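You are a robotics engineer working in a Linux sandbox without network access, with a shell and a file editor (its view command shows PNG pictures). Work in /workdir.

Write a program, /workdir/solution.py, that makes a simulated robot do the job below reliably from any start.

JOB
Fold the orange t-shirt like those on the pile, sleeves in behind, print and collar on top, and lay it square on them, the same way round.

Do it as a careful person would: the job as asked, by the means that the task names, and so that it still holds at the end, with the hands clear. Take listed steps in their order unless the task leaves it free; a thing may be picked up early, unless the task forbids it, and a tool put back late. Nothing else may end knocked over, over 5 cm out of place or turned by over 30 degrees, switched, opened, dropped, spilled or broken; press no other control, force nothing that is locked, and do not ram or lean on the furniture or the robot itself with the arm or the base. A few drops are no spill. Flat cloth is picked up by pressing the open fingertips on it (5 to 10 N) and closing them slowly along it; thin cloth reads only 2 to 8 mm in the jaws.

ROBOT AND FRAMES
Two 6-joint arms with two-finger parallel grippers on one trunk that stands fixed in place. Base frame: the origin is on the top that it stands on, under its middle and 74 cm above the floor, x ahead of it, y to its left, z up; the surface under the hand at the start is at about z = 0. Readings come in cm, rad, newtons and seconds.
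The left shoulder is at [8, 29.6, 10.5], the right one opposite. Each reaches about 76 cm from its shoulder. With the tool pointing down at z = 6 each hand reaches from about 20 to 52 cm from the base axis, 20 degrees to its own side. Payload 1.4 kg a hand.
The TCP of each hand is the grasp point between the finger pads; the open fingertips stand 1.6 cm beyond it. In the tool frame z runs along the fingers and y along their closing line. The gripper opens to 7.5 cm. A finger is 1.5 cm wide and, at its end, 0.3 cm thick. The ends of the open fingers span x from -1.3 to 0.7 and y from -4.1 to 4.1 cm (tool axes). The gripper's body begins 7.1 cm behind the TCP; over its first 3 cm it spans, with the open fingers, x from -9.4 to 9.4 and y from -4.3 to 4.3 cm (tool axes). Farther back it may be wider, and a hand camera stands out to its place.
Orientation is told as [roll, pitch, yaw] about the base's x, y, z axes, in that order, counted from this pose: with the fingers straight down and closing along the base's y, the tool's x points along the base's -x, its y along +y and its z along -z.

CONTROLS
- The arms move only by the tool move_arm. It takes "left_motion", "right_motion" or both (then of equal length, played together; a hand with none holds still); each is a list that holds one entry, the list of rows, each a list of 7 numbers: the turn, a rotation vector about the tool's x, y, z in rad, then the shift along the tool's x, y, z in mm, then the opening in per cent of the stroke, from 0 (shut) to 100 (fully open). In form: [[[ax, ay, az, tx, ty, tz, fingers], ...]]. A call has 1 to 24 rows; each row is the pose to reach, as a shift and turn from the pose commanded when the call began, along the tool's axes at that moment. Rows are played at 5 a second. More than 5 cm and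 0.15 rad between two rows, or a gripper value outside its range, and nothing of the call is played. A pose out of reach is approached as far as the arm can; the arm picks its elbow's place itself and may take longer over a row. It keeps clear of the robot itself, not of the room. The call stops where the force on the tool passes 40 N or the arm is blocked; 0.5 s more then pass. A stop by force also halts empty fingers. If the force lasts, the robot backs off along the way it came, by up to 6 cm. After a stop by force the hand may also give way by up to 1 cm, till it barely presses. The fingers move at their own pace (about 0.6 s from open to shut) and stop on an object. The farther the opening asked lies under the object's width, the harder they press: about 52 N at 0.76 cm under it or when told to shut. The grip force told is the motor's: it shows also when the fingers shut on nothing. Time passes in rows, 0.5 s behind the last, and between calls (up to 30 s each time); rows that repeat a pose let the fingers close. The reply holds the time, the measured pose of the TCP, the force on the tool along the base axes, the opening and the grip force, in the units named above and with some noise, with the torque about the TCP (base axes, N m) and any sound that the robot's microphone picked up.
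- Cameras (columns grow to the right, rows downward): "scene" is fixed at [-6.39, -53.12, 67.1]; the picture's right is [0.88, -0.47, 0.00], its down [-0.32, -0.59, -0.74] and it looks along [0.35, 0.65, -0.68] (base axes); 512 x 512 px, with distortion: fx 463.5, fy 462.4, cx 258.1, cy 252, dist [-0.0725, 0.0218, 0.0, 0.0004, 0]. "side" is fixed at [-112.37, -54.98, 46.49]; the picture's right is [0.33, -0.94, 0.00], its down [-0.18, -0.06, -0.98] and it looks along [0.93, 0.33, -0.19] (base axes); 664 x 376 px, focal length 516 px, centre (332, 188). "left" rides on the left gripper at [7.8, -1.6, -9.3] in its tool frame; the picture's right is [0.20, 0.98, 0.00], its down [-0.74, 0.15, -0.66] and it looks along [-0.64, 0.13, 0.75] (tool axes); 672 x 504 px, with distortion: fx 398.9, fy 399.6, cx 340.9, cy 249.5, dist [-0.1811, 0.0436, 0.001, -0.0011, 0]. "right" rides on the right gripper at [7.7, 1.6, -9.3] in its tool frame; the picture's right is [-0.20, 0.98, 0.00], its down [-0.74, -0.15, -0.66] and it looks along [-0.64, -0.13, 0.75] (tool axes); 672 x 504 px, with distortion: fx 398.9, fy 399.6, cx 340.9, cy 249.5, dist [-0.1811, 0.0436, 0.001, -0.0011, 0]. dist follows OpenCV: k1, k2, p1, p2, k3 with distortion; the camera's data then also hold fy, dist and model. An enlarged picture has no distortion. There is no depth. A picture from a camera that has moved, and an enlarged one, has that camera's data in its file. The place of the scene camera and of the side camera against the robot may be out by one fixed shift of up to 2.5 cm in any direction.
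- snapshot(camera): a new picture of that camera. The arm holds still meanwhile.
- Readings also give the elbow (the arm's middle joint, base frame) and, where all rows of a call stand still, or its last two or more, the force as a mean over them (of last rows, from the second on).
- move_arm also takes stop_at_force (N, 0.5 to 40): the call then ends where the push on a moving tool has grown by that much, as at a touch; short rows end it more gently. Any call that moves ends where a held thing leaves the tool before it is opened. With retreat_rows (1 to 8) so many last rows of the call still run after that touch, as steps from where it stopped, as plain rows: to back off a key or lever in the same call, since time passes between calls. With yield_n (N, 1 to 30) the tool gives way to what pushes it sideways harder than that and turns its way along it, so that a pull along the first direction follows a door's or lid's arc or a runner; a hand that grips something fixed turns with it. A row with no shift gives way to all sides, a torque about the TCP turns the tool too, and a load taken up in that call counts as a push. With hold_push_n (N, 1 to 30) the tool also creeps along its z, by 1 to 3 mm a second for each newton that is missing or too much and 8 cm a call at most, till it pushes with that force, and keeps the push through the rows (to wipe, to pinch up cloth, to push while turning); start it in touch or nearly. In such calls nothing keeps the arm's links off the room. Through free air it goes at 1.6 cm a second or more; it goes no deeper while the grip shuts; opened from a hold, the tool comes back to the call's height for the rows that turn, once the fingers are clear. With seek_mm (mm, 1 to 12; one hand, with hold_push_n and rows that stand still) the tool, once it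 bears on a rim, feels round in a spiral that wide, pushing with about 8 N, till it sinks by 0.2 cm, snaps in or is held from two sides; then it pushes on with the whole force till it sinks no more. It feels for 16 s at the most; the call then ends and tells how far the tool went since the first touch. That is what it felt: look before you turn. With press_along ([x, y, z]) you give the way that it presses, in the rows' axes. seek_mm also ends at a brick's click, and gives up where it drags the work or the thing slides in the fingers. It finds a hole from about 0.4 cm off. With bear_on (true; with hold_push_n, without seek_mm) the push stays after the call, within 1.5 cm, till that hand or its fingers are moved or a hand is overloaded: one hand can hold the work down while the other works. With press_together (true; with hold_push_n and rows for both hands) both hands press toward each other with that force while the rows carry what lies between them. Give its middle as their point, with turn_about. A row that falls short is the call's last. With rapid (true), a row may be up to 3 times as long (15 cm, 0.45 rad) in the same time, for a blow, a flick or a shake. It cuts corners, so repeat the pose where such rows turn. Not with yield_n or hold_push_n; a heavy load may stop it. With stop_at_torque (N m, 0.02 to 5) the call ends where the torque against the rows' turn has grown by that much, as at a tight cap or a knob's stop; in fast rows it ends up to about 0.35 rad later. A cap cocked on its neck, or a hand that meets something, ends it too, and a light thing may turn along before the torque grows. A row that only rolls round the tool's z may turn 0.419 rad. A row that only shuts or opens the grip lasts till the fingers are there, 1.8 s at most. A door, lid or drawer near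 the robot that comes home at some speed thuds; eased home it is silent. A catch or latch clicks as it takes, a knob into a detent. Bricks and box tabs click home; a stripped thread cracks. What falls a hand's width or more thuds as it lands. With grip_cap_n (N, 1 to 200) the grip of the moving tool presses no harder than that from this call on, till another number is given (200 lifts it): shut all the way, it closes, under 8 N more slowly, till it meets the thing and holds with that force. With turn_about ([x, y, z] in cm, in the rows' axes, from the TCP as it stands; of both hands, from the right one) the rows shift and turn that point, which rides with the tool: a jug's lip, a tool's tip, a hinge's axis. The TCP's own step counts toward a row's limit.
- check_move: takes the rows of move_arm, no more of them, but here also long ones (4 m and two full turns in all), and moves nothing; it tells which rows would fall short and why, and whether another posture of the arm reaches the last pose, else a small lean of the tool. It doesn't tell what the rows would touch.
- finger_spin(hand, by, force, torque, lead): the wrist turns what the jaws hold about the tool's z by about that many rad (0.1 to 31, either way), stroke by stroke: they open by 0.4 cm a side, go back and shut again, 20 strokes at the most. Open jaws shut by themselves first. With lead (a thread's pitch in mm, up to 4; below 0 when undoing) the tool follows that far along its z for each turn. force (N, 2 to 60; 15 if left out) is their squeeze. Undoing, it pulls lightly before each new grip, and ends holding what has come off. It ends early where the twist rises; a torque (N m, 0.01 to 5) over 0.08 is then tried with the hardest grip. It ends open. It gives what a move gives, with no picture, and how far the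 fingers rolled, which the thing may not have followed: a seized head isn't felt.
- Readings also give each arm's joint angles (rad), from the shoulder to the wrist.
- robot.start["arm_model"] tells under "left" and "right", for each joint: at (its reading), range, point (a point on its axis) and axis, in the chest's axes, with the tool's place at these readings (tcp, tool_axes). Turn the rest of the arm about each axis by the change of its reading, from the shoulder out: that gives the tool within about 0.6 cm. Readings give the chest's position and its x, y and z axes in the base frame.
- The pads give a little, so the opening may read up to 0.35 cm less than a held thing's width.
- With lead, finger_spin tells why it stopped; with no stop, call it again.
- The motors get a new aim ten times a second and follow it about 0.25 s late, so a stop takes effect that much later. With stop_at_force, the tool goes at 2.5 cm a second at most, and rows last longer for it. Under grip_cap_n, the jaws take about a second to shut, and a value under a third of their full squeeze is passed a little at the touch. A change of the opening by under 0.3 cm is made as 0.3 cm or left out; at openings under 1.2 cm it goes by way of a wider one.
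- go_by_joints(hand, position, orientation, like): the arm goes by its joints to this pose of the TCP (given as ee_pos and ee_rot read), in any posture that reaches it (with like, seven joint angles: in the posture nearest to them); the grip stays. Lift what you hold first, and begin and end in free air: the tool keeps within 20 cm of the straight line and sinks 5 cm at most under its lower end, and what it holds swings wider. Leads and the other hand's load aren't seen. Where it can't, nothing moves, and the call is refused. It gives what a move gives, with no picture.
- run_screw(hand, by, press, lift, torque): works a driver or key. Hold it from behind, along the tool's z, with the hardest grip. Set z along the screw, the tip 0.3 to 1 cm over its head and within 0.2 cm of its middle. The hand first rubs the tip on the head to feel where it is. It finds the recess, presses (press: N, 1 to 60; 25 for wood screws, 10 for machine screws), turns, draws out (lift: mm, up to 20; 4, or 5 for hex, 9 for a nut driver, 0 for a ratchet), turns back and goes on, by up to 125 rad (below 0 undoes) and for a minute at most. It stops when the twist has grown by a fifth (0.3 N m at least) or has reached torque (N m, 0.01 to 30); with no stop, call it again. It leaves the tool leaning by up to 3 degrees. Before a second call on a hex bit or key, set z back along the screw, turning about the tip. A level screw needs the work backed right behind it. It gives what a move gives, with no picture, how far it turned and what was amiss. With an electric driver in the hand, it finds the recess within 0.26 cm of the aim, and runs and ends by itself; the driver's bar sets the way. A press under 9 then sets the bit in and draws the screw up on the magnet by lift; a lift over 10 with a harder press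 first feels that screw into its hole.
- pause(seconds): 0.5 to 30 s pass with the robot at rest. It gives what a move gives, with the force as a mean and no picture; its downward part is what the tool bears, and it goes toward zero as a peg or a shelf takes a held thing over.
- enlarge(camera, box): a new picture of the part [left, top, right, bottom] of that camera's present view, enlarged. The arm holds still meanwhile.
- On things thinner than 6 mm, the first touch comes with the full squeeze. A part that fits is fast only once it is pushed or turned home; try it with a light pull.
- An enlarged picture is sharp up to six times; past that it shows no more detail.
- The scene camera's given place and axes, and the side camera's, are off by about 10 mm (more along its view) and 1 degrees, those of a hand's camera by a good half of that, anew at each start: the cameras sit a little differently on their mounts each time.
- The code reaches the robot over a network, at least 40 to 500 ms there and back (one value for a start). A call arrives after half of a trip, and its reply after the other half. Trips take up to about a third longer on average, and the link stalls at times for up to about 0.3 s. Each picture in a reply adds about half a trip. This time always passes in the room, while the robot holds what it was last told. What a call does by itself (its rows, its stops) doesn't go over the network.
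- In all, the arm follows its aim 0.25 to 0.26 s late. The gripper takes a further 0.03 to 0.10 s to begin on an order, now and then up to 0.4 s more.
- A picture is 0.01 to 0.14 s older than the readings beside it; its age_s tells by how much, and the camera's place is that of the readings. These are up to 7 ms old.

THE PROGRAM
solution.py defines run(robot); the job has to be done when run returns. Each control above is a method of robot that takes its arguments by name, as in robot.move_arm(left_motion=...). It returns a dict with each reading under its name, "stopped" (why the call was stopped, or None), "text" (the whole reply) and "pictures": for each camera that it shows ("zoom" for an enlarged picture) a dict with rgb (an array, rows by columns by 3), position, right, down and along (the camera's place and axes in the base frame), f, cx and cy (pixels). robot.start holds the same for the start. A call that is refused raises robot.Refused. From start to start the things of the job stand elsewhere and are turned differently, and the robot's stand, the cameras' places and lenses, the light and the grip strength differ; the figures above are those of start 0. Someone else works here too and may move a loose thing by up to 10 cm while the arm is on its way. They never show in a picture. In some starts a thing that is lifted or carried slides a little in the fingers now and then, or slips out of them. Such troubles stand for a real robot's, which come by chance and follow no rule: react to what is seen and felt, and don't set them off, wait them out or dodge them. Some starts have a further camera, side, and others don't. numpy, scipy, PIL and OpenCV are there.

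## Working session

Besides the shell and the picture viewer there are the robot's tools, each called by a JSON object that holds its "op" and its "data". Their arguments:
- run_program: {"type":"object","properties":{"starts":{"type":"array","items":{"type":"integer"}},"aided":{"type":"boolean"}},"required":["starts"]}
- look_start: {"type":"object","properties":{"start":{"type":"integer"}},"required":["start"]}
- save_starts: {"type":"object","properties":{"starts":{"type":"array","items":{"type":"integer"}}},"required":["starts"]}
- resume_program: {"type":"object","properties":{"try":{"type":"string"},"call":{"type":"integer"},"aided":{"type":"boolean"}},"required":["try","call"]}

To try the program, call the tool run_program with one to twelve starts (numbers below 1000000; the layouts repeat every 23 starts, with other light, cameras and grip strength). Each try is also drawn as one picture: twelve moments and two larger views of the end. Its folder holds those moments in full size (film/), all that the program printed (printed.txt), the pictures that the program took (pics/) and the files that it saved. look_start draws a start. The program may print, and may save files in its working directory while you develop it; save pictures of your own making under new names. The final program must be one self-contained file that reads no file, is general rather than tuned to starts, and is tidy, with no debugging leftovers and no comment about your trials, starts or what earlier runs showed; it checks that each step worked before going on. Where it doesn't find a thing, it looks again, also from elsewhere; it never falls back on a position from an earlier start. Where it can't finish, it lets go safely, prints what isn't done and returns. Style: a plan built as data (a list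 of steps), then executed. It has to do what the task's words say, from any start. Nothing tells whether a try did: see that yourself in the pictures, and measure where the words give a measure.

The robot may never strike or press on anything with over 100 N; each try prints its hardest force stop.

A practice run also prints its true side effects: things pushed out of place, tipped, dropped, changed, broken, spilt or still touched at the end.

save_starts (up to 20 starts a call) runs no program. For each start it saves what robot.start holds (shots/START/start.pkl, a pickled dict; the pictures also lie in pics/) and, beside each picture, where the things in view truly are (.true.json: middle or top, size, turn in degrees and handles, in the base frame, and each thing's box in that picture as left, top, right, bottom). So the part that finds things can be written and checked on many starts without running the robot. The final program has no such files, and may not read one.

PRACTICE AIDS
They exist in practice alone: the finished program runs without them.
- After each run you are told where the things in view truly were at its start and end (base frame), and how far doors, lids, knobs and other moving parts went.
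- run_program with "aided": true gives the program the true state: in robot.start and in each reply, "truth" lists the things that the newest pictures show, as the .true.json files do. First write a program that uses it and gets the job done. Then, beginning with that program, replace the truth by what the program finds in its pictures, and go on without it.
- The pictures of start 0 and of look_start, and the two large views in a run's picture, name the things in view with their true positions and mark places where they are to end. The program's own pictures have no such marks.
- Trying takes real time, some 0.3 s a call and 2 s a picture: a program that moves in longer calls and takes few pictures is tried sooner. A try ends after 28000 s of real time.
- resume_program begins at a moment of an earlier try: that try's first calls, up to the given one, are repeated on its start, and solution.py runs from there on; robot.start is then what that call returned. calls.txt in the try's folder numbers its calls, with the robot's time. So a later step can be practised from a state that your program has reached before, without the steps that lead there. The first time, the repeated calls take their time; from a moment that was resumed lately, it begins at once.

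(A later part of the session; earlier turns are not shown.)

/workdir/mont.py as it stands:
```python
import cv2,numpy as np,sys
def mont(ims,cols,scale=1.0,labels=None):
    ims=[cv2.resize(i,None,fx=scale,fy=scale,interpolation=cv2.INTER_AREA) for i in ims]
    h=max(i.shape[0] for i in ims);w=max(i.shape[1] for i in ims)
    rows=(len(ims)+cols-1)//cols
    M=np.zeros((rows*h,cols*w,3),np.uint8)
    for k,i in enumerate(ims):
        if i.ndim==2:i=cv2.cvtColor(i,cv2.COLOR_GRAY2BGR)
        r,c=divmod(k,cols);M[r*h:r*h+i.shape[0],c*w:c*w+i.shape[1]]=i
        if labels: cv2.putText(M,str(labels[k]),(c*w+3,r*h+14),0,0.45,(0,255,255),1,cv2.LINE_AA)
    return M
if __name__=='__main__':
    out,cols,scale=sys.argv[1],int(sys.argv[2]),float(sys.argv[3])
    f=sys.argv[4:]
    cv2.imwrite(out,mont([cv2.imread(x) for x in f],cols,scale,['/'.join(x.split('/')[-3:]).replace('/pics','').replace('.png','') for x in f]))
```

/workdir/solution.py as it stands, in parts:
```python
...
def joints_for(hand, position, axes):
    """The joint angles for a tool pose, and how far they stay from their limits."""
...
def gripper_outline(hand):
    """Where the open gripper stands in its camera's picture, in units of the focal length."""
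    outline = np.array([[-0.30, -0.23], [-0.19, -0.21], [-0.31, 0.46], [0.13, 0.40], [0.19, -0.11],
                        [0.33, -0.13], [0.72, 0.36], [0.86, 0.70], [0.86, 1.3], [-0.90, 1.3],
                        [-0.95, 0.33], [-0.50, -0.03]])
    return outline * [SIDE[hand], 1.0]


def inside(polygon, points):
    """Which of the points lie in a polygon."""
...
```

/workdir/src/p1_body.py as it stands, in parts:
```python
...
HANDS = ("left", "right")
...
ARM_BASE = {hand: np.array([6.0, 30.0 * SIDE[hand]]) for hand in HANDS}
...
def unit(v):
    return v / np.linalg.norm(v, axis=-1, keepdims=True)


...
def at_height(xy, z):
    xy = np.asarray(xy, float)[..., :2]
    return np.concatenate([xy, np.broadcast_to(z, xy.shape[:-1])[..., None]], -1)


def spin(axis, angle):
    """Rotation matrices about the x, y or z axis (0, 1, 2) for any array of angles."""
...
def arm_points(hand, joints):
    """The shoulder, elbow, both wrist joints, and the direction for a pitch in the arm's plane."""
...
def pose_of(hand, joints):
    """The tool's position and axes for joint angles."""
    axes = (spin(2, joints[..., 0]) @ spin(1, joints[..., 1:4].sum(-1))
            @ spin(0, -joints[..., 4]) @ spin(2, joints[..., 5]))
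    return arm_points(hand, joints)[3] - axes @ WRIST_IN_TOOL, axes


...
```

```bash
cd /workdir; for s in 25 232 186 140 48; do echo "== $s"; grep -av "snap\| cal " runs/007_start$s/dev.txt | grep -a "variant\|^   T\|R1[0-9]\|L1[0-9]" | cut -c1-200; done; ls runs/007_start25 runs/007_start25/film; ls runs/007_start25/pics | tail -20
```

```text
== 25
variant 1 in
#31 look move real=52 t=57.5 L18(30.7,7.5,43.9) e(0.5,-0.4,-0.2) F(-1.0,1.0,-6.5) w7.5 R18(32.7,-11.5,35.3) e(-0.1,0.0,-0.3) F(-3.5,0.6,-5.6) w7.5 
   T (15,1,0) (21,-2,3) (10,7,0) (18,-10,0) (27,10,0) 0.2 8.0
#42 work move real=162 t=81.6 L13(31.9,-15.1,56.8) e(-0.1,-0.1,-1.2) F(0.8,-0.4,4.1) w0.35 
   T (40,-22,16) (35,-19,18) (34,-16,38) (38,-14,32) (35,-16,56) 0.09 59.4
   T (39,-20,16) (33,-18,18) (32,-16,38) (36,-13,32) (34,-17,56) 0.09 59.4
#46 work move real=204 t=89.6 L17(31.8,24.9,5.2) e(-0.2,-0.1,0.2) F(0.2,-0.6,1.6) w0.34 
   T (38,-17,0) (32,-14,0) (29,6,0) (34,3,0) (34,27,1) 0.35 4.5
#53 work move real=218 t=100.6 L12(33.3,25.6,10.9) e(-0.3,-0.1,0.3) F(0.6,-1.1,1.9) w4.99 R12(29.8,6.3,10.8) e(-0.3,0.4,0.2) F(-4.1,-5.1,-2.1) w4.99 
#61 work move real=344 t=123.7 L14(41.6,10.8,53.3) e(-0.4,-1.2,-0.7) F(-5.1,-2.6,-8.4) w0.35 R14(42.2,-10.3,52.9) e(0.2,1.7,-1.1) F(-2.4,-2.5,-10.2) w0.45 
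   T (41,-12,22) (41,-14,30) (44,-9,51) (49,11,27) (45,10,52) 0.14 53.9
   T (42,-11,22) (42,-14,31) (44,-9,52) (48,10,27) (44,10,51) 0.14 53.6
#65 work move real=384 t=132.2 L19(13.2,9.8,4.0) e(0.2,-2.2,-0.0) F(3.6,-6.1,-0.1) w0.35 R19(13.4,-9.5,3.5) e(0.4,2.5,-0.5) F(2.8,7.2,-0.3) w0.42 
== 232
variant 1 in
#31 look move real=49 t=47.1 L18(20.8,14.7,34.3) e(-0.0,-0.2,-0.1) F(1.7,1.2,-4.5) w7.49 R18(32.9,-11.8,35.4) e(0.1,-0.2,-0.2) F(-4.6,0.4,-5.1) w7.49 
   T (15,1,0) (21,-2,3) (10,7,0) (18,-10,0) (27,10,0) 0.2 8.0
#35 work move real=53 t=50.0 L10(26.7,8.9,10.4) e(0.3,0.3,-0.2) F(-4.1,4.2,-3.9) w6.01 
#42 work move real=146 t=65.8 L13(32.3,-15.4,55.4) e(0.3,-0.4,-2.6) F(-0.9,1.4,-1.0) w0.33 
   T (38,-20,13) (34,-16,16) (37,-15,36) (36,-13,30) (35,-16,54) 0.09 57.3
   T (39,-20,15) (34,-17,17) (36,-15,37) (36,-12,32) (35,-17,56) 0.09 59.0
#46 work move real=180 t=72.0 L17(31.7,25.0,5.0) e(-0.3,0.0,-0.0) F(0.1,-0.4,1.2) w0.33 
   T (38,-14,0) (33,-15,0) (28,6,0) (33,5,0) (34,27,1) 0.35 5.4
#53 work move real=193 t=80.7 L13(34.0,25.9,10.6) e(0.2,0.1,-0.0) F(0.0,-0.8,2.6) w4.88 R13(28.9,5.7,10.7) e(-0.1,0.1,0.1) F(-5.2,-9.0,-3.5) w4.88 
#61 work move real=296 t=94.8 L13(41.3,11.3,53.3) e(-0.7,-0.7,-0.7) F(-4.6,-1.9,-8.2) w0.4 R13(42.0,-10.8,52.9) e(-0.0,1.2,-1.1) F(-3.4,-2.2,-9.7) w0.63 
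   T (48,-6,21) (42,-12,30) (44,-9,51) (45,-9,49) (44,11,52) 0.14 54.7
   T (47,-7,22) (40,-14,31) (44,-9,52) (45,-9,50) (44,11,52) 0.14 55.2
#65 work move real=330 t=101.6 L19(13.3,10.5,3.9) e(0.3,-1.5,-0.1) F(4.6,-5.1,0.4) w0.4 R19(13.4,-10.1,3.5) e(0.4,1.9,-0.5) F(2.5,7.1,0.7) w0.36 
== 186
variant 2 fling
#31 look move real=47 t=46.6 L19(30.3,7.7,44.4) e(0.1,-0.1,0.3) F(-3.4,1.7,-7.4) w7.5 R19(33.0,-11.8,35.4) e(0.2,-0.2,-0.2) F(-3.6,1.0,-5.1) w7.5 
   T (15,1,0) (21,-2,3) (10,7,0) (18,-10,0) (27,10,0) 0.2 8.0
#35 work move real=52 t=51.1 L15(11.3,6.9,10.2) e(0.1,0.3,-0.3) F(1.2,-4.5,1.4) w6.0 
#42 work move real=148 t=67.2 L14(32.4,-15.3,55.6) e(0.4,-0.3,-2.4) F(-0.4,-0.9,3.3) w0.25 
   T (31,-18,28) (34,-16,40) (29,-14,22) (30,-27,13) (46,-10,19) 0.12 53.5
   T (32,-19,30) (34,-17,41) (30,-16,24) (32,-27,15) (45,-10,20) 0.12 55.3
#46 work move real=181 t=74.0 L17(31.9,24.9,4.8) e(-0.1,-0.1,-0.2) F(0.2,-0.1,2.8) w0.23 
   T (31,2,2) (32,14,0) (29,3,0) (32,-16,1) (42,1,0) 0.33 6.6
#61 work move real=308 t=97.6 L13(23.6,15.4,54.9) e(-0.4,-8.6,0.9) F(2.4,-22.7,-9.0) w0.7 R13(23.7,-14.6,54.1) e(-0.3,9.4,0.1) F(3.8,23.5,9.8) w0.25 
   T (26,11,52) (26,15,24) (27,12,51) (25,-14,53) (29,3,38) 0.15 53.8
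   T (26,11,51) (24,16,23) (26,12,50) (25,-15,52) (27,3,36) 0.14 53.0
#65 work move real=343 t=104.1 L12(17.5,12.3,5.9) e(4.5,-11.7,0.9) F(-0.7,-24.3,2.4) w0.65 R12(16.7,-16.5,7.0) e(3.7,7.5,2.0) F(5.9,24.0,0.4) w0.17  left hand out of reach, approached as far as the ar
== 140
variant 0 fling
#31 look move real=42 t=43.2 L10(20.8,15.1,34.5) e(-0.1,0.2,0.1) F(-0.1,-0.3,0.6) w7.5 R10(32.8,-11.2,35.0) e(-0.0,0.3,-0.6) F(-4.9,1.3,-5.7) w7.5 
   T (15,1,0) (21,-2,3) (10,7,0) (18,-10,0) (27,10,0) 0.2 8.0
#43 work move real=166 t=61.1 L15(23.4,10.5,53.9) e(-0.6,-1.5,-0.1) F(2.5,-2.2,-4.0) w0.25 R15(23.5,-11.7,53.5) e(-0.5,0.3,-0.5) F(-1.1,5.4,-3.0) w0.49 
   T (18,12,26) (24,2,40) (26,10,52) (28,-10,31) (25,-10,52) 0.13 54.8
   T (18,13,26) (25,3,40) (27,10,52) (30,-11,32) (25,-10,53) 0.13 55.6
#47 work move real=208 t=67.0 L13(13.2,9.0,4.8) e(0.2,-3.0,-0.2) F(1.5,-8.6,1.2) w0.24 R13(13.9,-9.6,4.8) e(0.9,2.4,-0.2) F(0.0,3.7,0.9) w0.46 
   T (38,8,0) (35,-4,3) (12,9,2) (32,-18,0) (12,-10,2) 0.42 5.1
== 48
variant 2 in
   T (15,1,0) (21,-2,3) (10,7,0) (18,-10,0) (27,10,0) 0.2 8.0
#35 work move real=53 t=53.4 L16(11.3,6.7,10.5) e(0.0,0.1,-0.0) F(0.6,0.5,2.1) w6.01 
#41 work move real=140 t=68.0 R14(30.6,-30.3,19.5) e(0.1,-0.3,-0.3) F(-3.9,-0.1,-4.6) w7.49 
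#42 work move real=159 t=71.6 L14(32.6,-15.4,55.6) e(0.6,-0.4,-2.4) F(0.0,-1.0,2.5) w0.22 
   T (31,-19,28) (34,-17,39) (30,-16,21) (32,-27,12) (46,-11,18) 0.12 53.5
   T (31,-19,30) (34,-16,41) (30,-16,23) (33,-27,14) (44,-10,19) 0.12 55.3
#46 work move real=190 t=78.3 L17(31.9,24.9,4.8) e(-0.1,-0.2,-0.2) F(1.3,0.3,1.4) w0.22 
#49 look move real=202 t=84.4 L15(24.6,10.4,37.1) e(-0.1,0.1,-0.2) F(0.2,1.0,-3.7) w7.49 R15(32.8,-11.8,35.4) e(0.1,-0.2,-0.2) F(-4.4,-0.9,-6.0) w7.49 
   T (31,1,2) (34,13,0) (28,2,0) (32,-14,0) (42,-3,1) 0.32 6.3
#53 work move real=207 t=88.6 L11(29.2,2.5,10.7) e(0.2,-0.1,0.1) F(-2.6,4.8,-1.5) w4.9 R11(32.3,-13.6,10.6) e(0.0,-0.1,0.0) F(-0.1,-1.0,1.7) w4.9 
runs/007_start25:
calls.txt
dev.txt
film
film.png
log.pkl
pics
printed.txt
solution.py

runs/007_start25/film:
00_0s.png
01_14s.png
02_24s.png
03_37s.png
04_48s.png
05_59s.png
06_82s.png
07_90s.png
08_97s.png
09_118s.png
10_126s.png
11_134s.png
057_side.json
057_side.png
064_left.json
064_left.png
065_right.json
065_right.png
066_scene.json
066_scene.png
069_left.json
069_left.png
071_right.json
071_right.png
075_left.json
075_left.png
076_right.json
076_right.png
080_scene.json
080_scene.png
081_side.json
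081_side.png
```

```bash
cd /workdir; ls runs/007_start140/pics | tail -14; python3 mont.py v/a.png 3 0.8 runs/007_start25/pics/064_left.png runs/007_start25/pics/065_right.png runs/007_start25/pics/066_scene.png runs/007_start25/pics/056_scene.png runs/007_start25/pics/057_side.png runs/007_start25/pics/081_side.png
```

```text
053_scene.json
053_scene.png
054_side.json
054_side.png
060_left.json
060_left.png
061_right.json
061_right.png
062_scene.json
062_scene.png
065_left.json
065_left.png
066_right.json
066_right.png
```

View /workdir/v/a.png

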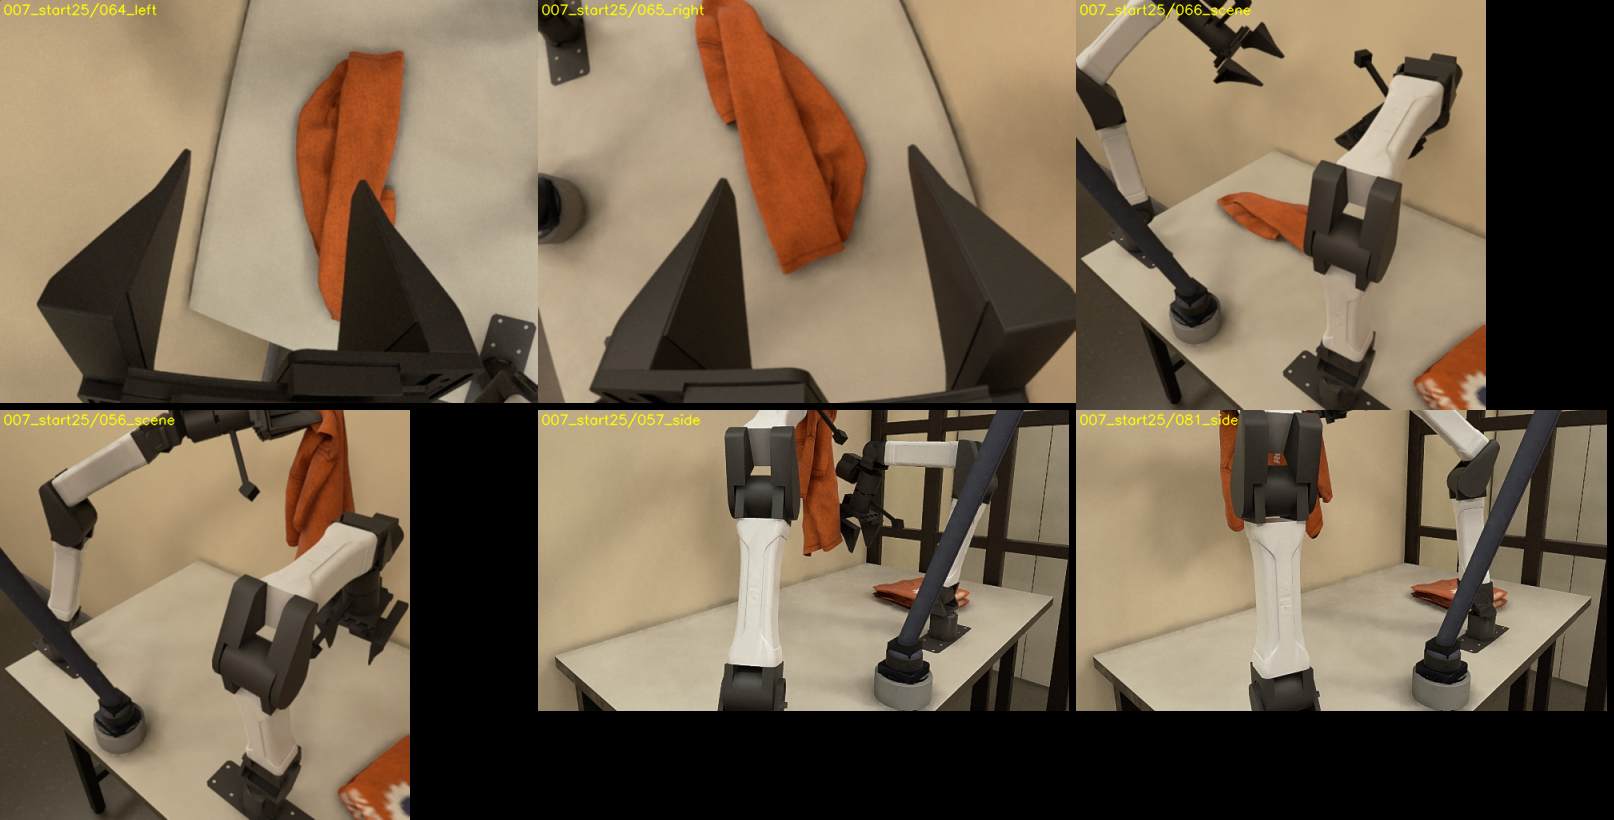

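```bash
cd /workdir; ls runs/007_start255/pics | grep png | tail -14 | tr '\n' ' '; python3 mont.py v/a.png 3 0.8 runs/007_start140/pics/060_left.png runs/007_start140/pics/061_right.png runs/007_start140/pics/053_scene.png runs/007_start25/film/11*.png runs/007_start232/film/11*.png runs/007_start186/film/11*.png
```

```text
057_scene.png 058_side.png 065_left.png 066_right.png 067_scene.png 070_left.png 071_right.png 075_left.png 076_right.png 081_scene.png 082_side.png 088_left.png 089_right.png 090_scene.png 
```

View /workdir/v/a.png

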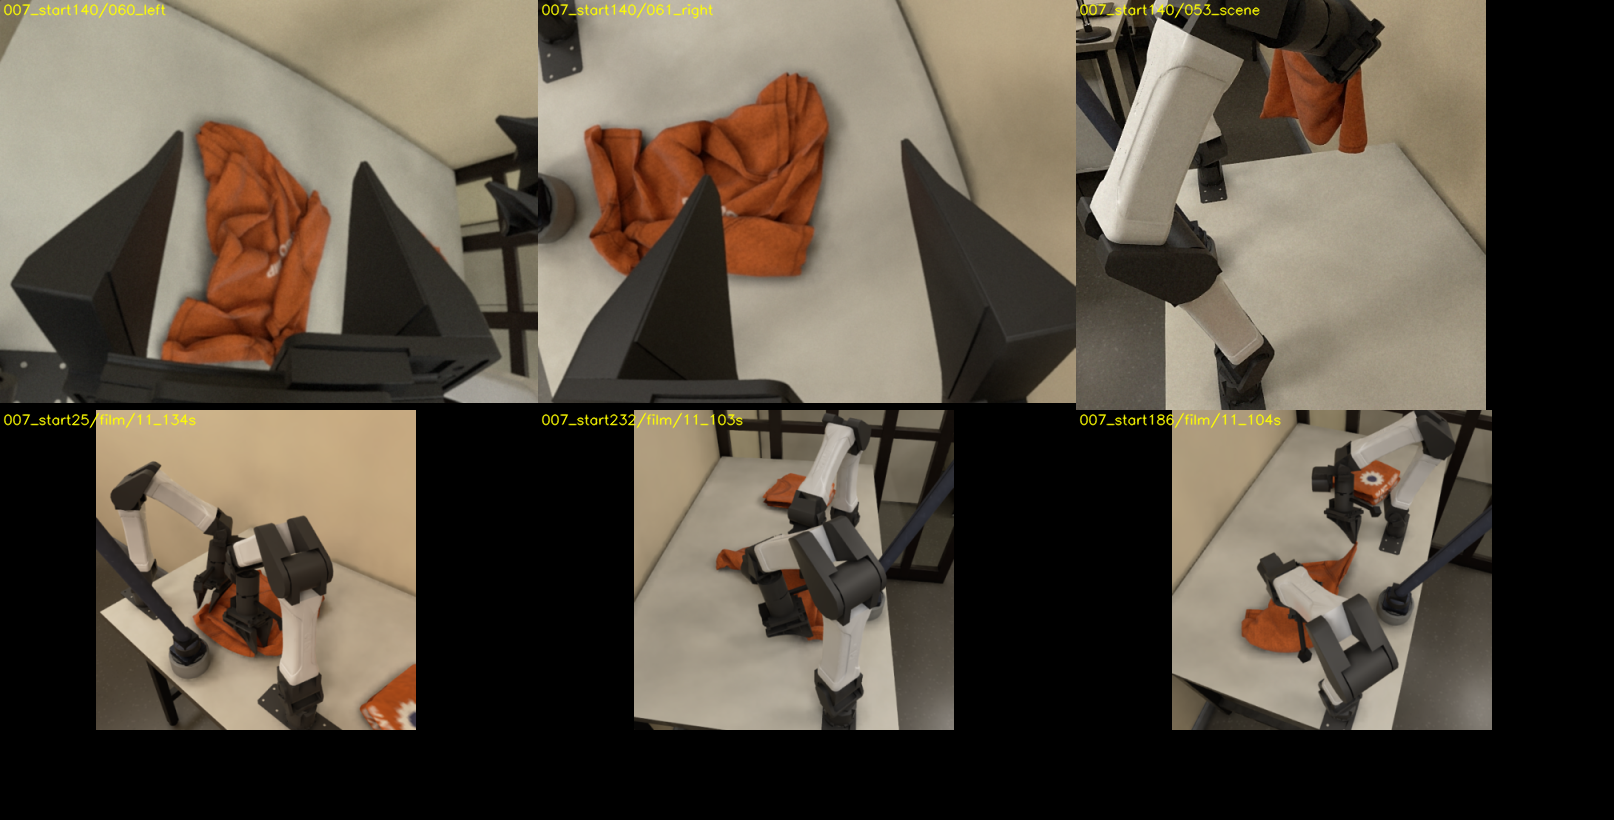

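```bash
cd /workdir; for s in 140 163 209 48; do echo "== $s"; grep -a "^#\|^   T" runs/007_start$s/dev.txt | grep -av snap | tail -n 6 | cut -c1-250; done; echo; grep -a "L6\|R6" runs/007_start{25,232}/dev.txt | grep -av "cal" | cut -c18-220; python3 - <<'E'
import pickle
f=open('/workdir/runs/007_start25/log.pkl','rb');L=[]
while True:
    try:L.append(pickle.load(f))
    except EOFError:break
print(L[-1][2]['text']); print([ (k,v) for t in L[-1][2].get('truth',[]) for k,v in t.items() if 'neck' in t])
print([(n,list(r['pictures'])) for n,k,r,t in L[-8:]])
E
```

```text
== 140
#50 look move real=217 t=71.0 L6(20.6,15.3,33.5) e(-0.3,0.4,-0.9) F(1.2,0.5,-2.8) w7.5 R6(32.8,-11.9,35.4) e(0.0,-0.3,-0.2) F(-4.0,0.2,-3.0) w7.5 
   T (38,8,0) (35,-4,3) (12,9,2) (32,-18,0) (12,-10,2) 0.42 5.1
#54 work move real=221 t=73.8 L9(12.6,8.1,10.6) e(0.1,-0.2,0.0) F(-1.7,-0.5,3.0) w5.02 R9(31.7,-16.8,10.7) e(-0.1,0.2,0.1) F(0.7,0.2,2.9) w5.0 
#55 work move real=222 t=74.8 L2(12.0,8.5,5.5) e(-0.4,0.1,-0.1) F(-0.8,-2.3,2.5) w5.02 R2(31.7,-17.2,5.7) e(-0.0,-0.2,0.1) F(0.7,-0.5,3.7) w5.0 
#58 work move real=230 t=76.8 L6(11.9,8.8,1.7) e(-0.2,-0.0,0.8) F(-2.6,0.2,13.6) w5.0 R6(31.5,-17.3,1.8) e(-0.2,-0.3,1.1) F(1.8,1.3,11.7) w5.0 
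#59 work move real=289 t=88.9 L6(12.7,7.8,1.7) e(0.6,-1.0,0.8) F(0.6,-0.4,0.3) w0.78 R6(31.4,-17.2,1.8) e(-0.3,-0.2,1.2) F(-0.1,0.3,3.3) w0.8 stopped in row 5 (right hand): the held thing left the tool; the commanded pose is now the measured one
== 163
#32 look move real=46 t=47.8 L4(24.7,9.9,37.7) e(-0.1,-0.3,0.4) F(3.1,1.6,4.2) w7.5 R4(32.2,-11.6,35.7) e(-0.5,0.0,0.1) F(1.1,-1.8,4.7) w7.5 
   T (15,1,0) (21,-2,3) (10,7,0) (18,-10,0) (27,10,0) 0.2 8.0
#36 work move real=51 t=51.3 L9(26.5,8.7,10.6) e(0.1,0.0,0.0) F(1.7,0.7,2.9) w5.9 
#37 work move real=52 t=52.3 L2(26.2,8.8,5.8) e(-0.2,0.1,0.2) F(-0.2,-0.6,2.2) w5.9 
#39 work move real=58 t=54.3 L6(26.2,8.7,1.9) e(-0.2,-0.1,1.2) F(1.2,-1.7,11.6) w5.89 
#40 work move real=105 t=62.0 L6(26.0,8.4,1.9) e(-0.5,-0.4,1.3) F(0.0,0.4,3.5) w0.95 stopped in row 5 (left hand): the held thing left the tool; the commanded pose is now the measured one
== 209
   T (15,1,0) (21,-2,3) (10,7,0) (18,-10,0) (27,10,0) 0.2 8.0
#36 work move real=53 t=50.1 L11(11.0,6.0,10.5) e(-0.0,-0.2,-0.1) F(-0.9,1.0,2.4) w6.1 
#37 work move real=54 t=52.7 R7(26.1,9.0,10.5) e(-0.3,0.3,-0.1) F(-5.0,-5.3,-3.6) w5.9 
#38 work move real=57 t=53.6 L2(11.2,6.6,5.7) e(0.1,0.4,0.1) F(-0.3,0.7,2.4) w6.1 R2(26.1,8.6,5.9) e(-0.3,-0.1,0.3) F(-1.2,-1.1,2.2) w5.9 
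#41 work move real=75 t=55.7 L6(11.3,6.3,1.8) e(0.1,0.5,1.1) F(0.7,-1.7,12.7) w5.89 R6(26.0,8.3,2.1) e(-0.5,0.4,2.3) F(-2.3,-2.7,11.0) w5.9 
#42 work move real=166 t=67.5 L6(11.1,6.5,1.8) e(-0.1,0.7,1.1) F(0.9,-0.2,3.6) w2.03 R6(25.6,7.5,2.4) e(-0.8,-0.4,2.6) F(1.3,0.6,3.9) w1.9 stopped in row 4 (right hand): the held thing left the tool; the commanded pose is now the measured one
== 48
#49 look move real=202 t=84.4 L15(24.6,10.4,37.1) e(-0.1,0.1,-0.2) F(0.2,1.0,-3.7) w7.49 R15(32.8,-11.8,35.4) e(0.1,-0.2,-0.2) F(-4.4,-0.9,-6.0) w7.49 
   T (31,1,2) (34,13,0) (28,2,0) (32,-14,0) (42,-3,1) 0.32 6.3
#53 work move real=207 t=88.6 L11(29.2,2.5,10.7) e(0.2,-0.1,0.1) F(-2.6,4.8,-1.5) w4.9 R11(32.3,-13.6,10.6) e(0.0,-0.1,0.0) F(-0.1,-1.0,1.7) w4.9 
#54 work move real=208 t=89.7 L2(28.8,2.8,5.7) e(-0.3,0.2,0.1) F(-0.3,-1.0,2.5) w4.9 R2(32.1,-13.7,5.6) e(-0.2,-0.2,-0.0) F(0.2,0.9,1.2) w4.9 
#57 work move real=222 t=92.2 L6(28.8,2.6,2.2) e(0.1,-0.3,1.9) F(0.7,-2.1,13.4) w4.9 R6(32.1,-13.8,1.8) e(-0.1,0.0,1.2) F(1.7,1.4,12.8) w4.9 
#58 work move real=243 t=95.5 L6(29.2,2.8,2.5) e(0.5,-0.2,2.1) F(-1.1,0.0,2.1) w0.72 R6(32.3,-13.3,1.8) e(0.1,0.6,1.2) F(0.5,-1.0,3.4) w0.83 stopped in row 5 (left hand): the held thing left the tool; the commanded pose is now the measured one

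dev.txt:#38 work move real=67 t=67.0 L6(26.2,8.8,1.9) e(-0.2,-0.0,1.2) F(-1.4,0.6,10.1) w5.89 
dev.txt:#39 work move real=110 t=74.4 L6(26.0,8.4,1.8) e(-0.4,-0.4,1.2) F(0.9,-2.7,11.2) w0.38 
dev.txt:#57 work move real=228 t=105.4 L6(33.2,25.6,1.9) e(-0.3,-0.3,1.2) F(-0.6,-0.2,10.5) w4.98 R6(29.7,5.7,1.9) e(-0.2,-0.2,2.0) F(2.7,5.4,12.1) w4.99 
dev.txt:#58 work move real=311 t=118.1 L6(33.3,25.1,1.8) e(-0.3,-0.7,1.1) F(-0.6,-0.6,9.9) w0.8 R6(30.6,5.7,1.9) e(0.7,-0.2,2.1) F(3.0,4.8,10.7) w0.8 
/dev.txt:#38 work move real=63 t=52.9 L6(26.2,8.6,1.9) e(-0.2,-0.2,1.3) F(0.2,-0.3,10.4) w6.01 
/dev.txt:#39 work move real=110 t=60.3 L6(26.0,8.2,1.8) e(-0.5,-0.6,1.1) F(0.3,-2.4,11.1) w0.66 
/dev.txt:#57 work move real=206 t=83.7 L6(33.6,25.6,1.9) e(-0.2,-0.2,1.2) F(0.5,-0.2,10.9) w4.88 R6(28.8,5.5,1.9) e(-0.0,-0.0,2.0) F(-0.6,-0.1,9.5) w4.88 
/dev.txt:#58 work move real=275 t=91.3 L6(33.6,25.1,1.8) e(-0.2,-0.8,1.1) F(-0.1,-1.3,11.4) w0.66 R6(29.4,5.7,1.9) e(0.6,0.1,2.0) F(1.7,1.8,10.1) w0.69 
t: 134.2
left_ee_pos: [13.2, 9.38, 4.03]
left_ee_rot: [0.021, 0.25, 0.284]
left_force: [0.6, -0.9, -0.2]
left_mean force: [0.77, -0.49, -0.63]
left_ft_torque: [-0.1, -0.01, 0.0]
left_width: 3.55
left_finger_force: 0.0
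left_joint angles: [0.881, 0.003, 0.0, 2.238, 1.021, 1.351, 1.148]
left_elbow: [7.3, 28.42, 36.89]
left hand out of reach, approached as far as the arm can: row 1 (row 1: the arm can't take that pose from this posture; short by 0.0 cm and 0.07 rad)
right_ee_pos: [12.59, -10.98, 3.72]
right_ee_rot: [0.223, 0.07, 1.567]
right_force: [2.7, 3.5, 0.1]
right_mean force: [2.18, 4.82, 0.23]
right_ft_torque: [0.09, -0.01, 0.11]
right_width: 3.52
right_finger_force: 0.0
right_joint angles: [1.175, 0.096, 0.0, 2.117, 1.08, 1.391, -0.4]
right_elbow: [7.69, -25.79, 36.79]
left joints allow a turn about the tool's z of: [0.524, -0.873]
right joints allow a turn about the tool's z of: [2.618, -1.745]
chest position: [-0.01, 0.01, 10.5]
chest axes: [[1.0, 0.0, 0.0], [0.0, 1.0, 0.0], [0.0, 0.0, 1.0]]
[('name', 'orange t-shirt'), ('centre', [24.1, -3.5, 1.2]), ('corners', [[16.0, -15.6, 0.1], [41.4, -14.0, 2.1], [40.6, 11.8, 1.1], [11.0, 12.6, 0.2]]), ('top_z', 4.7), ('own_corners', [[39.1, -9.9, 0.2], [26.2, -13.9, 0.2], [11.7, -10.0, 0.1], [39.7, 12.2, 1.1]]), ('lies_open', 0.48), ('neck', [14.6, 11.3, 1.2])]
[('snapshot', ['left']), ('snapshot', ['right']), ('move_arm', []), ('move_arm', []), ('snapshot', ['scene']), ('snapshot', ['side']), ('move_arm', []), ('move_arm', [])]
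```

```bash
cd /workdir
cat > lg.py <<'E'
import pickle, cv2, numpy as np
def load(d):
    f=open(d+'/log.pkl','rb');L=[]
    while True:
        try:L.append(pickle.load(f))
        except Exception:break
    return L
def pic(p):
    p=dict(p); p['rgb']=cv2.imdecode(p['png'],1); return p
E
cat > sfm1.py <<'E'
import glob,pickle,cv2,numpy as np,lg
V=[]
sift=cv2.SIFT_create(1500,contrastThreshold=0.015)
cl=cv2.createCLAHE(2.0,(4,4))
import solution as S
for d in sorted(glob.glob('runs/007_*')):
    L=lg.load(d); last=None; n=0
    for name,k,r,tag in L:
        if 'left_ee_pos' in r: last=r
        if tag=='work': break
        for h in S.HANDS:
            if h in r['pictures'] and 'png' in r['pictures'][h]:
                p=lg.pic(r['pictures'][h]); g=cl.apply(cv2.GaussianBlur(p['rgb'][...,0],(0,0),0.8))
                kp,de=sift.detectAndCompute(g,None)
                px=np.array([q.pt for q in kp]); K=np.array([[p['f'],0,p['cx']],[0,p.get('fy',p['f']),p['cy']],[0,0,1]])
                u=cv2.undistortPointsIter(px[:,None],K,np.array(p['dist']),None,None,(3,40,1e-7))[:,0]
                ok=~S.inside(S.gripper_outline(h),u)&(np.array([q.size for q in kp])>2.8)
                R=S.Rotation.from_euler('xyz',last[h+'_ee_rot']).as_matrix()@S.TOOL_DOWN; P=np.array(last[h+'_ee_pos'])
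                de=np.sqrt(de/de.sum(1,keepdims=True))
                V.append(dict(run=d,h=h,u=u[ok],de=de[ok].astype(np.float32),C=np.array(p['position']),F=np.stack([p['right'],p['down'],p['along']],1),P=P,R=R,q=S.joints_for(h,P,R)[0],force=last[h+'_force']))
pickle.dump(V,open('/tmp/V.pkl','wb')); print(len(V),np.mean([len(v['u']) for v in V]))
print({k:v for k,v in p.items() if k not in('rgb','png')})
E
time python3 sfm1.py
```

```text
260 348.95
{'position': array([ 44.04, -52.46,  22.24]), 'right': array([-0.9041,  0.2471,  0.3486]), 'down': array([ 0.0769,  0.8965, -0.4363]), 'along': array([-0.4203, -0.3676, -0.8296]), 'f': 398.9, 'cx': 340.9, 'cy': 249.5, 'fy': 399.6, 'dist': array([-0.1811,  0.0436,  0.001 , -0.0011,  0.    ]), 'model': 'radial', 'age_s': 0.049}
real	0m23.223s
user	0m26.881s
sys	0m4.174s
```

```bash
cd /workdir; cat > sfm2.py <<'E'
import pickle,cv2,numpy as np
V=pickle.load(open('/tmp/V.pkl','rb'))
for v in V:
    r=np.c_[v['u'],np.ones(len(v['u']))]@v['F'].T; t=(2-v['C'][2])/np.minimum(r[:,2],-1e-3); v['G']=(v['C']+r*t[:,None])[:,:2]
    v['ok']=(v['G'][:,0]>-9)&(v['G'][:,0]<58)&(v['G'][:,1]>-75)&(v['G'][:,1]<42)
M=[]
for i,a in enumerate(V):
    ia=np.flatnonzero(a['ok'])
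    for j in range(i):
        b=V[j]; ib=np.flatnonzero(b['ok'])
        if len(ia)<12 or len(ib)<12: continue
        D=np.sqrt(np.maximum(2-2*a['de'][ia]@b['de'][ib].T,0))
        n=D.argmin(1); s=np.partition(D,1,axis=1)
        g=(s[:,0]<0.8*s[:,1])&(D.argmin(0)[n]==np.arange(len(ia)))&(s[:,0]<0.4)&(np.linalg.norm(a['G'][ia]-b['G'][ib[n]],axis=1)<9)
        if g.sum()<10: continue
        x,y=ia[g],ib[n[g]]
        H,m=cv2.findHomography(a['u'][x],b['u'][y],cv2.RANSAC,0.02)
        if m is None or m.sum()<9: continue
        m=m[:,0]>0; M.append((i,j,x[m],y[m]))
pickle.dump(M,open('/tmp/M.pkl','wb')); print(len(M),sum(len(m[2]) for m in M))
deg=np.zeros(len(V),int)
for i,j,*_ in M: deg[i]+=1;deg[j]+=1
print(np.percentile(deg,[5,10,25,50,75,100]))
E
time python3 sfm2.py
```

```text
3390 77482
[ 0.   0.   5.  18.5 46.  90. ]
real	0m18.368s
user	0m36.087s
sys	0m0.363s
```

```bash
cd /workdir; cat > sfm3.py <<'E'
import pickle,numpy as np,solution as S,scipy.sparse as sp,sys
from scipy.spatial.transform import Rotation as Ro
np.set_printoptions(precision=2,suppress=True,linewidth=170)
V=pickle.load(open('/tmp/V.pkl','rb'));M=pickle.load(open('/tmp/M.pkl','rb'))
tr={};T=[]
for i,j,x,y in sorted(M,key=lambda m:-len(m[2])):
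    for a,b in zip(x,y):
        A=tr.setdefault((i,a),{i:a});B=tr.setdefault((j,b),{j:b})
        if A is not B and not(A.keys()&B.keys()):
            A.update(B)
            for k in B.items(): tr[k]=A
T=[t for t in {id(t):t for t in tr.values()}.values() if len(t)>=4]
vi=np.array([i for t in T for i in t]);ti=np.array([n for n,t in enumerate(T) for i in t]);U=np.array([V[i]['u'][a] for t in T for i,a in t.items()])
print(len(T),len(vi))
C0=np.array([v['C'] for v in V]);F0=Ro.from_matrix(np.array([v['F'] for v in V])).as_matrix()
C,F=C0.copy(),F0.copy()
r=S.unit(np.einsum('nij,nj->ni',F[vi],np.c_[U,np.ones(len(U))])); G=C[vi]+r*((2-C[vi,2])/r[:,2])[:,None]
X=np.stack([np.bincount(ti,G[:,k])/np.bincount(ti) for k in range(3)],1); X0=X.copy()
def sk(v): 
    z=np.zeros(len(v));return np.array([[z,-v[:,2],v[:,1]],[v[:,2],z,-v[:,0]],[-v[:,1],v[:,0],z]]).transpose(2,0,1)
nV=len(V);N=len(vi)
for it in range(25):
    d=X[ti]-C[vi];p=np.einsum('nji,nj->ni',F[vi],d);e=(p[:,:2]/p[:,2:]-U)*400
    s=max(20*0.7**it,1.0);w=1/np.sqrt(1+(e**2).sum(1)/s**2)/s
    Jp=np.zeros((N,2,3));Jp[:,0,0]=Jp[:,1,1]=1/p[:,2];Jp[:,:,2]=-p[:,:2]/p[:,2:]**2;Jp=400*w[:,None,None]*Jp@F[vi].transpose(0,2,1)
    Jc=np.concatenate([-Jp,Jp@sk(d)],2)
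    rows=np.arange(2*N).reshape(N,2,1)
    A=sp.csr_matrix((Jc.ravel(),(np.broadcast_to(rows,Jc.shape).ravel(),np.broadcast_to(6*vi[:,None,None]+np.arange(6),Jc.shape).ravel())),(2*N,6*nV))
    B=sp.csr_matrix((Jp.ravel(),(np.broadcast_to(rows,Jp.shape).ravel(),np.broadcast_to(3*ti[:,None,None]+np.arange(3),Jp.shape).ravel())),(2*N,3*len(T)))
    ew=(e*w[:,None]).ravel()
    Hb=np.zeros((len(T),3,3));np.add.at(Hb,ti,Jp.transpose(0,2,1)@Jp);Hb+=np.eye(3)*1e-2
    Hi=sp.block_diag(list(np.linalg.inv(Hb)),format='csr');AB=A.T@B
    pw=np.tile([1/1.0**2]*3+[1/0.05**2]*3,nV);dev=np.c_[C-C0,Ro.from_matrix(F@F0.transpose(0,2,1)).as_rotvec()]
    H=(A.T@A-AB@Hi@AB.T).toarray();g=A.T@ew-AB@(Hi@(B.T@ew))
    dc=-np.linalg.solve(H+np.diag(pw),g+pw*dev.ravel());dx=-Hi@(B.T@ew+AB.T@dc)
    dc=dc.reshape(-1,6);C+=dc[:,:3];F=Ro.from_rotvec(dc[:,3:]).as_matrix()@F;X+=np.clip(dx.reshape(-1,3),-2,2)
print('median px',np.median(np.linalg.norm(e,axis=1)),'z',np.percentile(X[:,2],[2,10,25,50,75,98]))
dev=np.c_[C-C0,Ro.from_matrix(F@F0.transpose(0,2,1)).as_rotvec()];cnt=np.bincount(vi,np.linalg.norm(e,axis=1)<2,nV)
print((cnt>25).sum(),'rms',np.sqrt((dev[cnt>25]**2).mean(0))*[1,1,1,57,57,57])
pickle.dump((C,F,H,cnt,X),open('/tmp/B.pkl','wb'))
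for i in np.flatnonzero(cnt>25)[:36]:
    v=V[i];print(v['run'][-3:],v['h'][0],int(cnt[i]),v['q'],'pos',dev[i,:3],'rot tool',v['R'].T@dev[i,3:]*57.3)
E
time python3 sfm3.py
```

```text
2027 25564
median px 0.5257720564978396 z [-0.38  0.78  3.17  5.01  6.24  9.73]
181 rms [0.66 0.64 0.92 2.87 2.95 1.7 ]
117 l 71 [-0.72 -0.61  1.94  1.3   0.06 -1.9 ] pos [-0.09 -0.34 -1.01] rot tool [-1.67 -4.13 -1.62]
117 r 206 [ 0.52 -0.16  2.01  1.44  0.48 -0.27] pos [0.02 0.57 0.51] rot tool [3.14 2.4  0.74]
117 r 205 [ 0.52 -0.15  2.01  1.44  0.49 -0.27] pos [0.05 0.59 0.57] rot tool [3.16 2.56 0.82]
117 l 140 [-0.2  -0.08  2.3   0.81 -1.   -1.62] pos [ 0.77 -1.13 -0.02] rot tool [-1.91 -3.43 -4.83]
117 r 63 [ 0.86 -0.44  2.17  1.45 -0.75 -1.68] pos [-0.76  0.29  0.4 ] rot tool [-1.6   3.65 -1.  ]
117 r 83 [ 2.49 -0.52  2.39  1.29 -1.11 -1.96] pos [-0.3  -0.48 -0.51] rot tool [-2.72  2.62 -3.31]
117 l 118 [-0.19 -0.18  1.32  1.45 -0.43 -1.46] pos [-0.41 -0.56 -0.22] rot tool [-2.76 -2.41 -3.42]
117 r 77 [ 0.99 -0.58  2.17  1.45  0.13  0.37] pos [ 0.15  0.27 -0.04] rot tool [ 4.25  1.04 -0.11]
117 l 88 [-2.11 -0.59  2.38  1.41  0.96  0.9 ] pos [0.39 0.74 1.37] rot tool [-0.23  5.18  1.23]
117 r 221 [-0.09 -0.58  2.18  1.21  0.83  1.56] pos [ 0.31  0.04 -0.77] rot tool [ 1.05 -1.86  0.9 ]
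140 l 34 [-0.11 -0.21  1.58  1.29 -0.92 -1.84] pos [ 0.47  0.49 -0.98] rot tool [-0.72 -2.46 -3.34]
140 r 29 [ 1.4  -0.63  2.37  0.99  0.59  1.01] pos [ 0.    0.43 -1.63] rot tool [ 4.27 -1.21  1.09]
140 r 170 [ 1.28 -0.6   2.06  1.43 -0.24 -1.54] pos [-0.88 -0.27 -0.14] rot tool [-2.07  3.95 -0.51]
140 l 153 [-0.48 -0.58  2.01  1.29 -0.57 -0.75] pos [ 0.69  0.03 -0.16] rot tool [-4.    0.21 -3.38]
140 r 88 [ 0.44 -0.59  2.16  0.97  1.19  1.47] pos [-0.05  1.31 -1.27] rot tool [ 1.78 -2.58  1.2 ]
140 l 71 [-2.39  0.09  2.37  1.3   1.18  0.41] pos [-0.2  -0.06 -0.08] rot tool [-2.15  4.53  2.6 ]
140 l 188 [-0.31 -0.04  1.79  1.29 -1.1  -0.54] pos [ 0.88 -0.31  0.18] rot tool [-3.65 -0.03 -3.95]
140 r 80 [ 1.09 -0.53  2.17  0.86 -0.33 -1.63] pos [-0.85  0.06 -0.55] rot tool [-1.81  3.12 -0.83]
140 l 36 [-0.26  0.28  1.44  1.45 -0.54  0.29] pos [ 0.17 -0.12  1.02] rot tool [-1.87  2.71 -2.57]
140 l 46 [ 0.34  0.06  1.78  1.38 -0.93 -1.68] pos [ 0.14  0.06 -0.64] rot tool [-1.58 -1.85 -3.29]
140 r 186 [ 0.7  -0.44  2.22  1.23  0.83  1.46] pos [-0.46  0.35 -1.86] rot tool [ 1.58 -3.25  0.99]
140 l 75 [ 0.39  0.1   2.3   1.41 -1.26 -1.12] pos [ 0.78 -0.43 -0.77] rot tool [-2.65 -1.1  -4.09]
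140 r 97 [ 1.87 -0.37  2.39  1.38 -0.78 -0.5 ] pos [-0.24  0.23 -0.35] rot tool [ 2.49  4.07 -0.85]
140 l 48 [-0.57 -0.28  1.96  1.21 -0.03  1.32] pos [-0.66  0.37  0.43] rot tool [ 1.82  3.07 -2.06]
140 r 42 [-1.5  -0.28  2.19  1.18  0.63  1.84] pos [ 0.16  0.16 -1.74] rot tool [ 2.3  -1.65  1.56]
140 l 74 [-1.7  -0.63  1.87  1.44  1.03  1.5 ] pos [-0.99  0.65 -0.16] rot tool [0.94 4.33 1.19]
140 r 135 [ 0.17 -0.21  1.52  1.25  0.72  1.97] pos [ 0.1   0.31 -1.23] rot tool [ 0.05 -2.73  1.02]
163 l 210 [-0.48 -0.54  1.92  1.16 -0.67 -1.17] pos [ 0.55 -0.59 -0.8 ] rot tool [-3.6  -2.04 -3.99]
163 r 185 [ 1.57 -0.6   2.11  1.25 -0.39 -1.64] pos [-0.19 -1.59  1.8 ] rot tool [-2.35  2.97 -2.07]
163 l 68 [ 0.03 -0.43  1.59  1.42 -0.93 -1.9 ] pos [ 0.46 -0.15 -1.15] rot tool [-0.65 -2.46 -4.29]
163 r 224 [ 0.68 -0.54  2.01  1.2   0.44  1.49] pos [-0.7   0.69  0.95] rot tool [ 2.65 -3.64 -0.67]
163 l 42 [-1.53 -0.38  1.98  1.45  0.03 -1.74] pos [ 1.06  0.37 -1.63] rot tool [-2.91 -4.28 -2.16]
163 l 52 [-0.02 -0.11  1.79  1.19 -0.82 -0.5 ] pos [-0.28 -0.67 -0.01] rot tool [-2.69 -0.02 -3.94]
163 l 154 [-0.27 -0.07  2.    0.99 -0.77 -1.16] pos [ 0.61 -0.73 -0.55] rot tool [-3.2  -1.88 -4.07]
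163 r 69 [ 1.89 -0.6   1.89  1.33  0.19  1.7 ] pos [-0.9   0.11  0.45] rot tool [ 3.4 -4.  -0.9]
163 l 186 [-0.44 -0.59  2.29  1.07 -1.06 -1.29] pos [ 0.75 -0.91 -0.93] rot tool [-2.29 -2.57 -4.72]
real	0m5.835s
user	0m5.825s
sys	0m0.192s
```

```bash
cd /workdir; cat > sfm4.py <<'E'
import pickle,numpy as np,solution as S
from scipy.spatial.transform import Rotation as Ro
np.set_printoptions(precision=2,suppress=True,linewidth=170)
V=pickle.load(open('/tmp/V.pkl','rb'));C,F,H,cnt,X=pickle.load(open('/tmp/B.pkl','rb'))
C0=np.array([v['C'] for v in V]);F0=np.array([v['F'] for v in V])
dev=np.c_[C-C0,Ro.from_matrix(F@F0.transpose(0,2,1)).as_rotvec()]
def axes(h,q):
    s,e,k,w,al=S.arm_points(h,q);P,R=S.pose_of(h,q);y=S.spin(2,q[0])[:,1]
    A=np.array([S.UP,y,y,y,-(S.spin(2,q[0])@S.spin(1,q[1:4].sum()))[:,0],R[:,2]]);O=np.array([S.at_height(S.ARM_BASE[h],0.),s,e,k,w,w])
    ms=[((s+e)/2,1.4,1),((e+k)/2,0.9,2),((k+w)/2,0.45,3),(w+R[:,2]*2,0.4,4),(w+R[:,2]*8,0.7,5),(P+R@[7.8,0,-10],0.1,5)]
    tau=np.array([sum(m*0.0981*np.cross(A[j],p-O[j])@-S.UP for p,m,l in ms if l>=j) for j in range(6)])
    return A,O,tau
runs=sorted({v['run'] for v in V});nR=len(runs);nV=len(V)
def fit(feat,sig,show=True,white=(0.03,0.001)):
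    D=[]
    for v in V:
        A,O,tau=axes(v['h'],v['q']);J=np.c_[np.cross(A,v['C']-O),A].T;hi=S.HANDS.index(v['h']);ri=runs.index(v['run'])
        per=np.zeros((6,2*nR,12));per[:,2*ri+hi,:6]=J;per[:3,2*ri+hi,6:9]=v['R'];per[3:,2*ri+hi,9:]=v['R']
        D.append(np.c_[feat(v,J,tau,hi),per.reshape(6,-1)])
    D=np.concatenate(D);ng=D.shape[1]-24*nR
    N=np.diag(np.tile([white[0]**2]*3+[white[1]**2]*3,nV));W=np.linalg.solve(np.eye(6*nV)+H@N,H)
    pr=np.r_[np.full(ng,1/0.1**2),np.tile(1/np.array(sig)**2,2*nR)]
    Hh=D.T@W@D+np.diag(pr);x=np.linalg.solve(Hh,D.T@W@dev.ravel());r=dev.ravel()-D@x
    ev=r@W@r+x@(pr*x)+np.linalg.slogdet(Hh)[1]-np.log(pr).sum()+np.linalg.slogdet(np.eye(6*nV)+H@N)[1]
    print('chi',round(r@W@r),'evid',round(ev),'res',np.sqrt((r.reshape(-1,6)[cnt>60]**2).mean(0))*[1,1,1,57,57,57])
    if show:
        print((x[:ng]*57.3).reshape(-1,6));print('+-',np.sqrt(np.diag(np.linalg.inv(Hh)))[:ng]*57.3);p=x[ng:].reshape(-1,12)*([57.3]*6+[1]*3+[57.3]*3);print('per-run rms',np.sqrt((p**2).mean(0)))
    return x,r.reshape(-1,6)
hs=lambda J,hi:np.c_[J*(hi==0),J*(hi==1)]
sig=[0.01]*6+[0.3]*3+[0.007]*3
if __name__=='__main__':
    fit(lambda v,J,t,hi:hs(J,hi),sig)
    fit(lambda v,J,t,hi:np.c_[hs(J,hi),J*t],sig)
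    fit(lambda v,J,t,hi:np.c_[hs(J,hi),J*t,J*np.tanh(t/0.05)],sig)
    fit(lambda v,J,t,hi:np.c_[hs(J,hi),J*t,hs(J*v['q'],hi)],sig)
E
time python3 sfm4.py
```

```text
chi 5271 evid 8526 res [0.36 0.27 0.35 0.34 1.71 0.67]
[[ 0.23  0.3  -0.2   3.93  2.65 -2.62]
 [ 1.48  0.72 -0.83  2.73 -2.44  0.89]]
+- [0.17 0.17 0.18 0.17 0.17 0.2  0.17 0.17 0.18 0.17 0.17 0.2 ]
per-run rms [0.19 0.27 0.38 0.3  0.13 0.27 0.66 0.32 0.65 0.36 0.47 0.18]
chi 4614 evid 7911 res [0.41 0.26 0.38 0.33 1.8  0.68]
[[ 0.28  0.26 -0.37  3.44  2.6  -2.6 ]
 [ 1.47  0.61 -0.96  2.22 -2.41  0.89]
 [ 0.    0.04  0.12  0.41  0.55  0.94]]
+- [0.17 0.17 0.19 0.18 0.17 0.2  0.17 0.17 0.19 0.18 0.17 0.2  5.73 0.01 0.01 0.02 0.04 0.21]
per-run rms [0.19 0.27 0.36 0.29 0.12 0.26 0.65 0.32 0.62 0.36 0.47 0.17]
chi 4411 evid 7756 res [0.42 0.27 0.38 0.33 1.81 0.68]
[[ 0.31  0.19  0.15  3.42  2.58 -2.57]
 [ 1.47  0.51 -0.43  2.2  -2.41  0.89]
 [ 0.    0.03  0.07  0.31  0.51 -5.99]
 [ 0.    0.19 -0.28  0.12  0.04  0.51]]
+- [0.17 0.17 3.31 0.18 0.17 0.2  0.17 0.17 3.31 0.18 0.17 0.2  5.73 0.01 0.01 0.03 0.05 0.99 5.73 0.02 3.31 0.01 0.02 0.07]
per-run rms [0.19 0.26 0.35 0.28 0.12 0.26 0.65 0.32 0.62 0.37 0.47 0.17]
chi 4103 evid 7529 res [0.41 0.25 0.35 0.4  1.78 0.68]
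[[ 0.35  0.76 -2.19  3.05  2.55 -2.49]
 [ 1.51  0.98 -2.3   0.96 -2.4   0.86]
 [ 0.    0.02  0.16  0.65  0.34 -0.14]
 [-0.08  0.57  0.61  0.44 -0.29 -0.05]
 [-0.09  0.46  0.59  0.73  0.03 -0.03]]
+- [0.17 0.25 0.23 0.23 0.17 0.2  0.17 0.26 0.22 0.24 0.17 0.2  5.73 0.04 0.02 0.03 0.09 0.27 0.02 0.29 0.05 0.08 0.06 0.01 0.02 0.3  0.04 0.09 0.06 0.01]
per-run rms [0.2  0.27 0.35 0.29 0.11 0.25 0.66 0.32 0.63 0.37 0.48 0.18]
real	0m2.401s
user	0m3.850s
sys	0m0.230s
```

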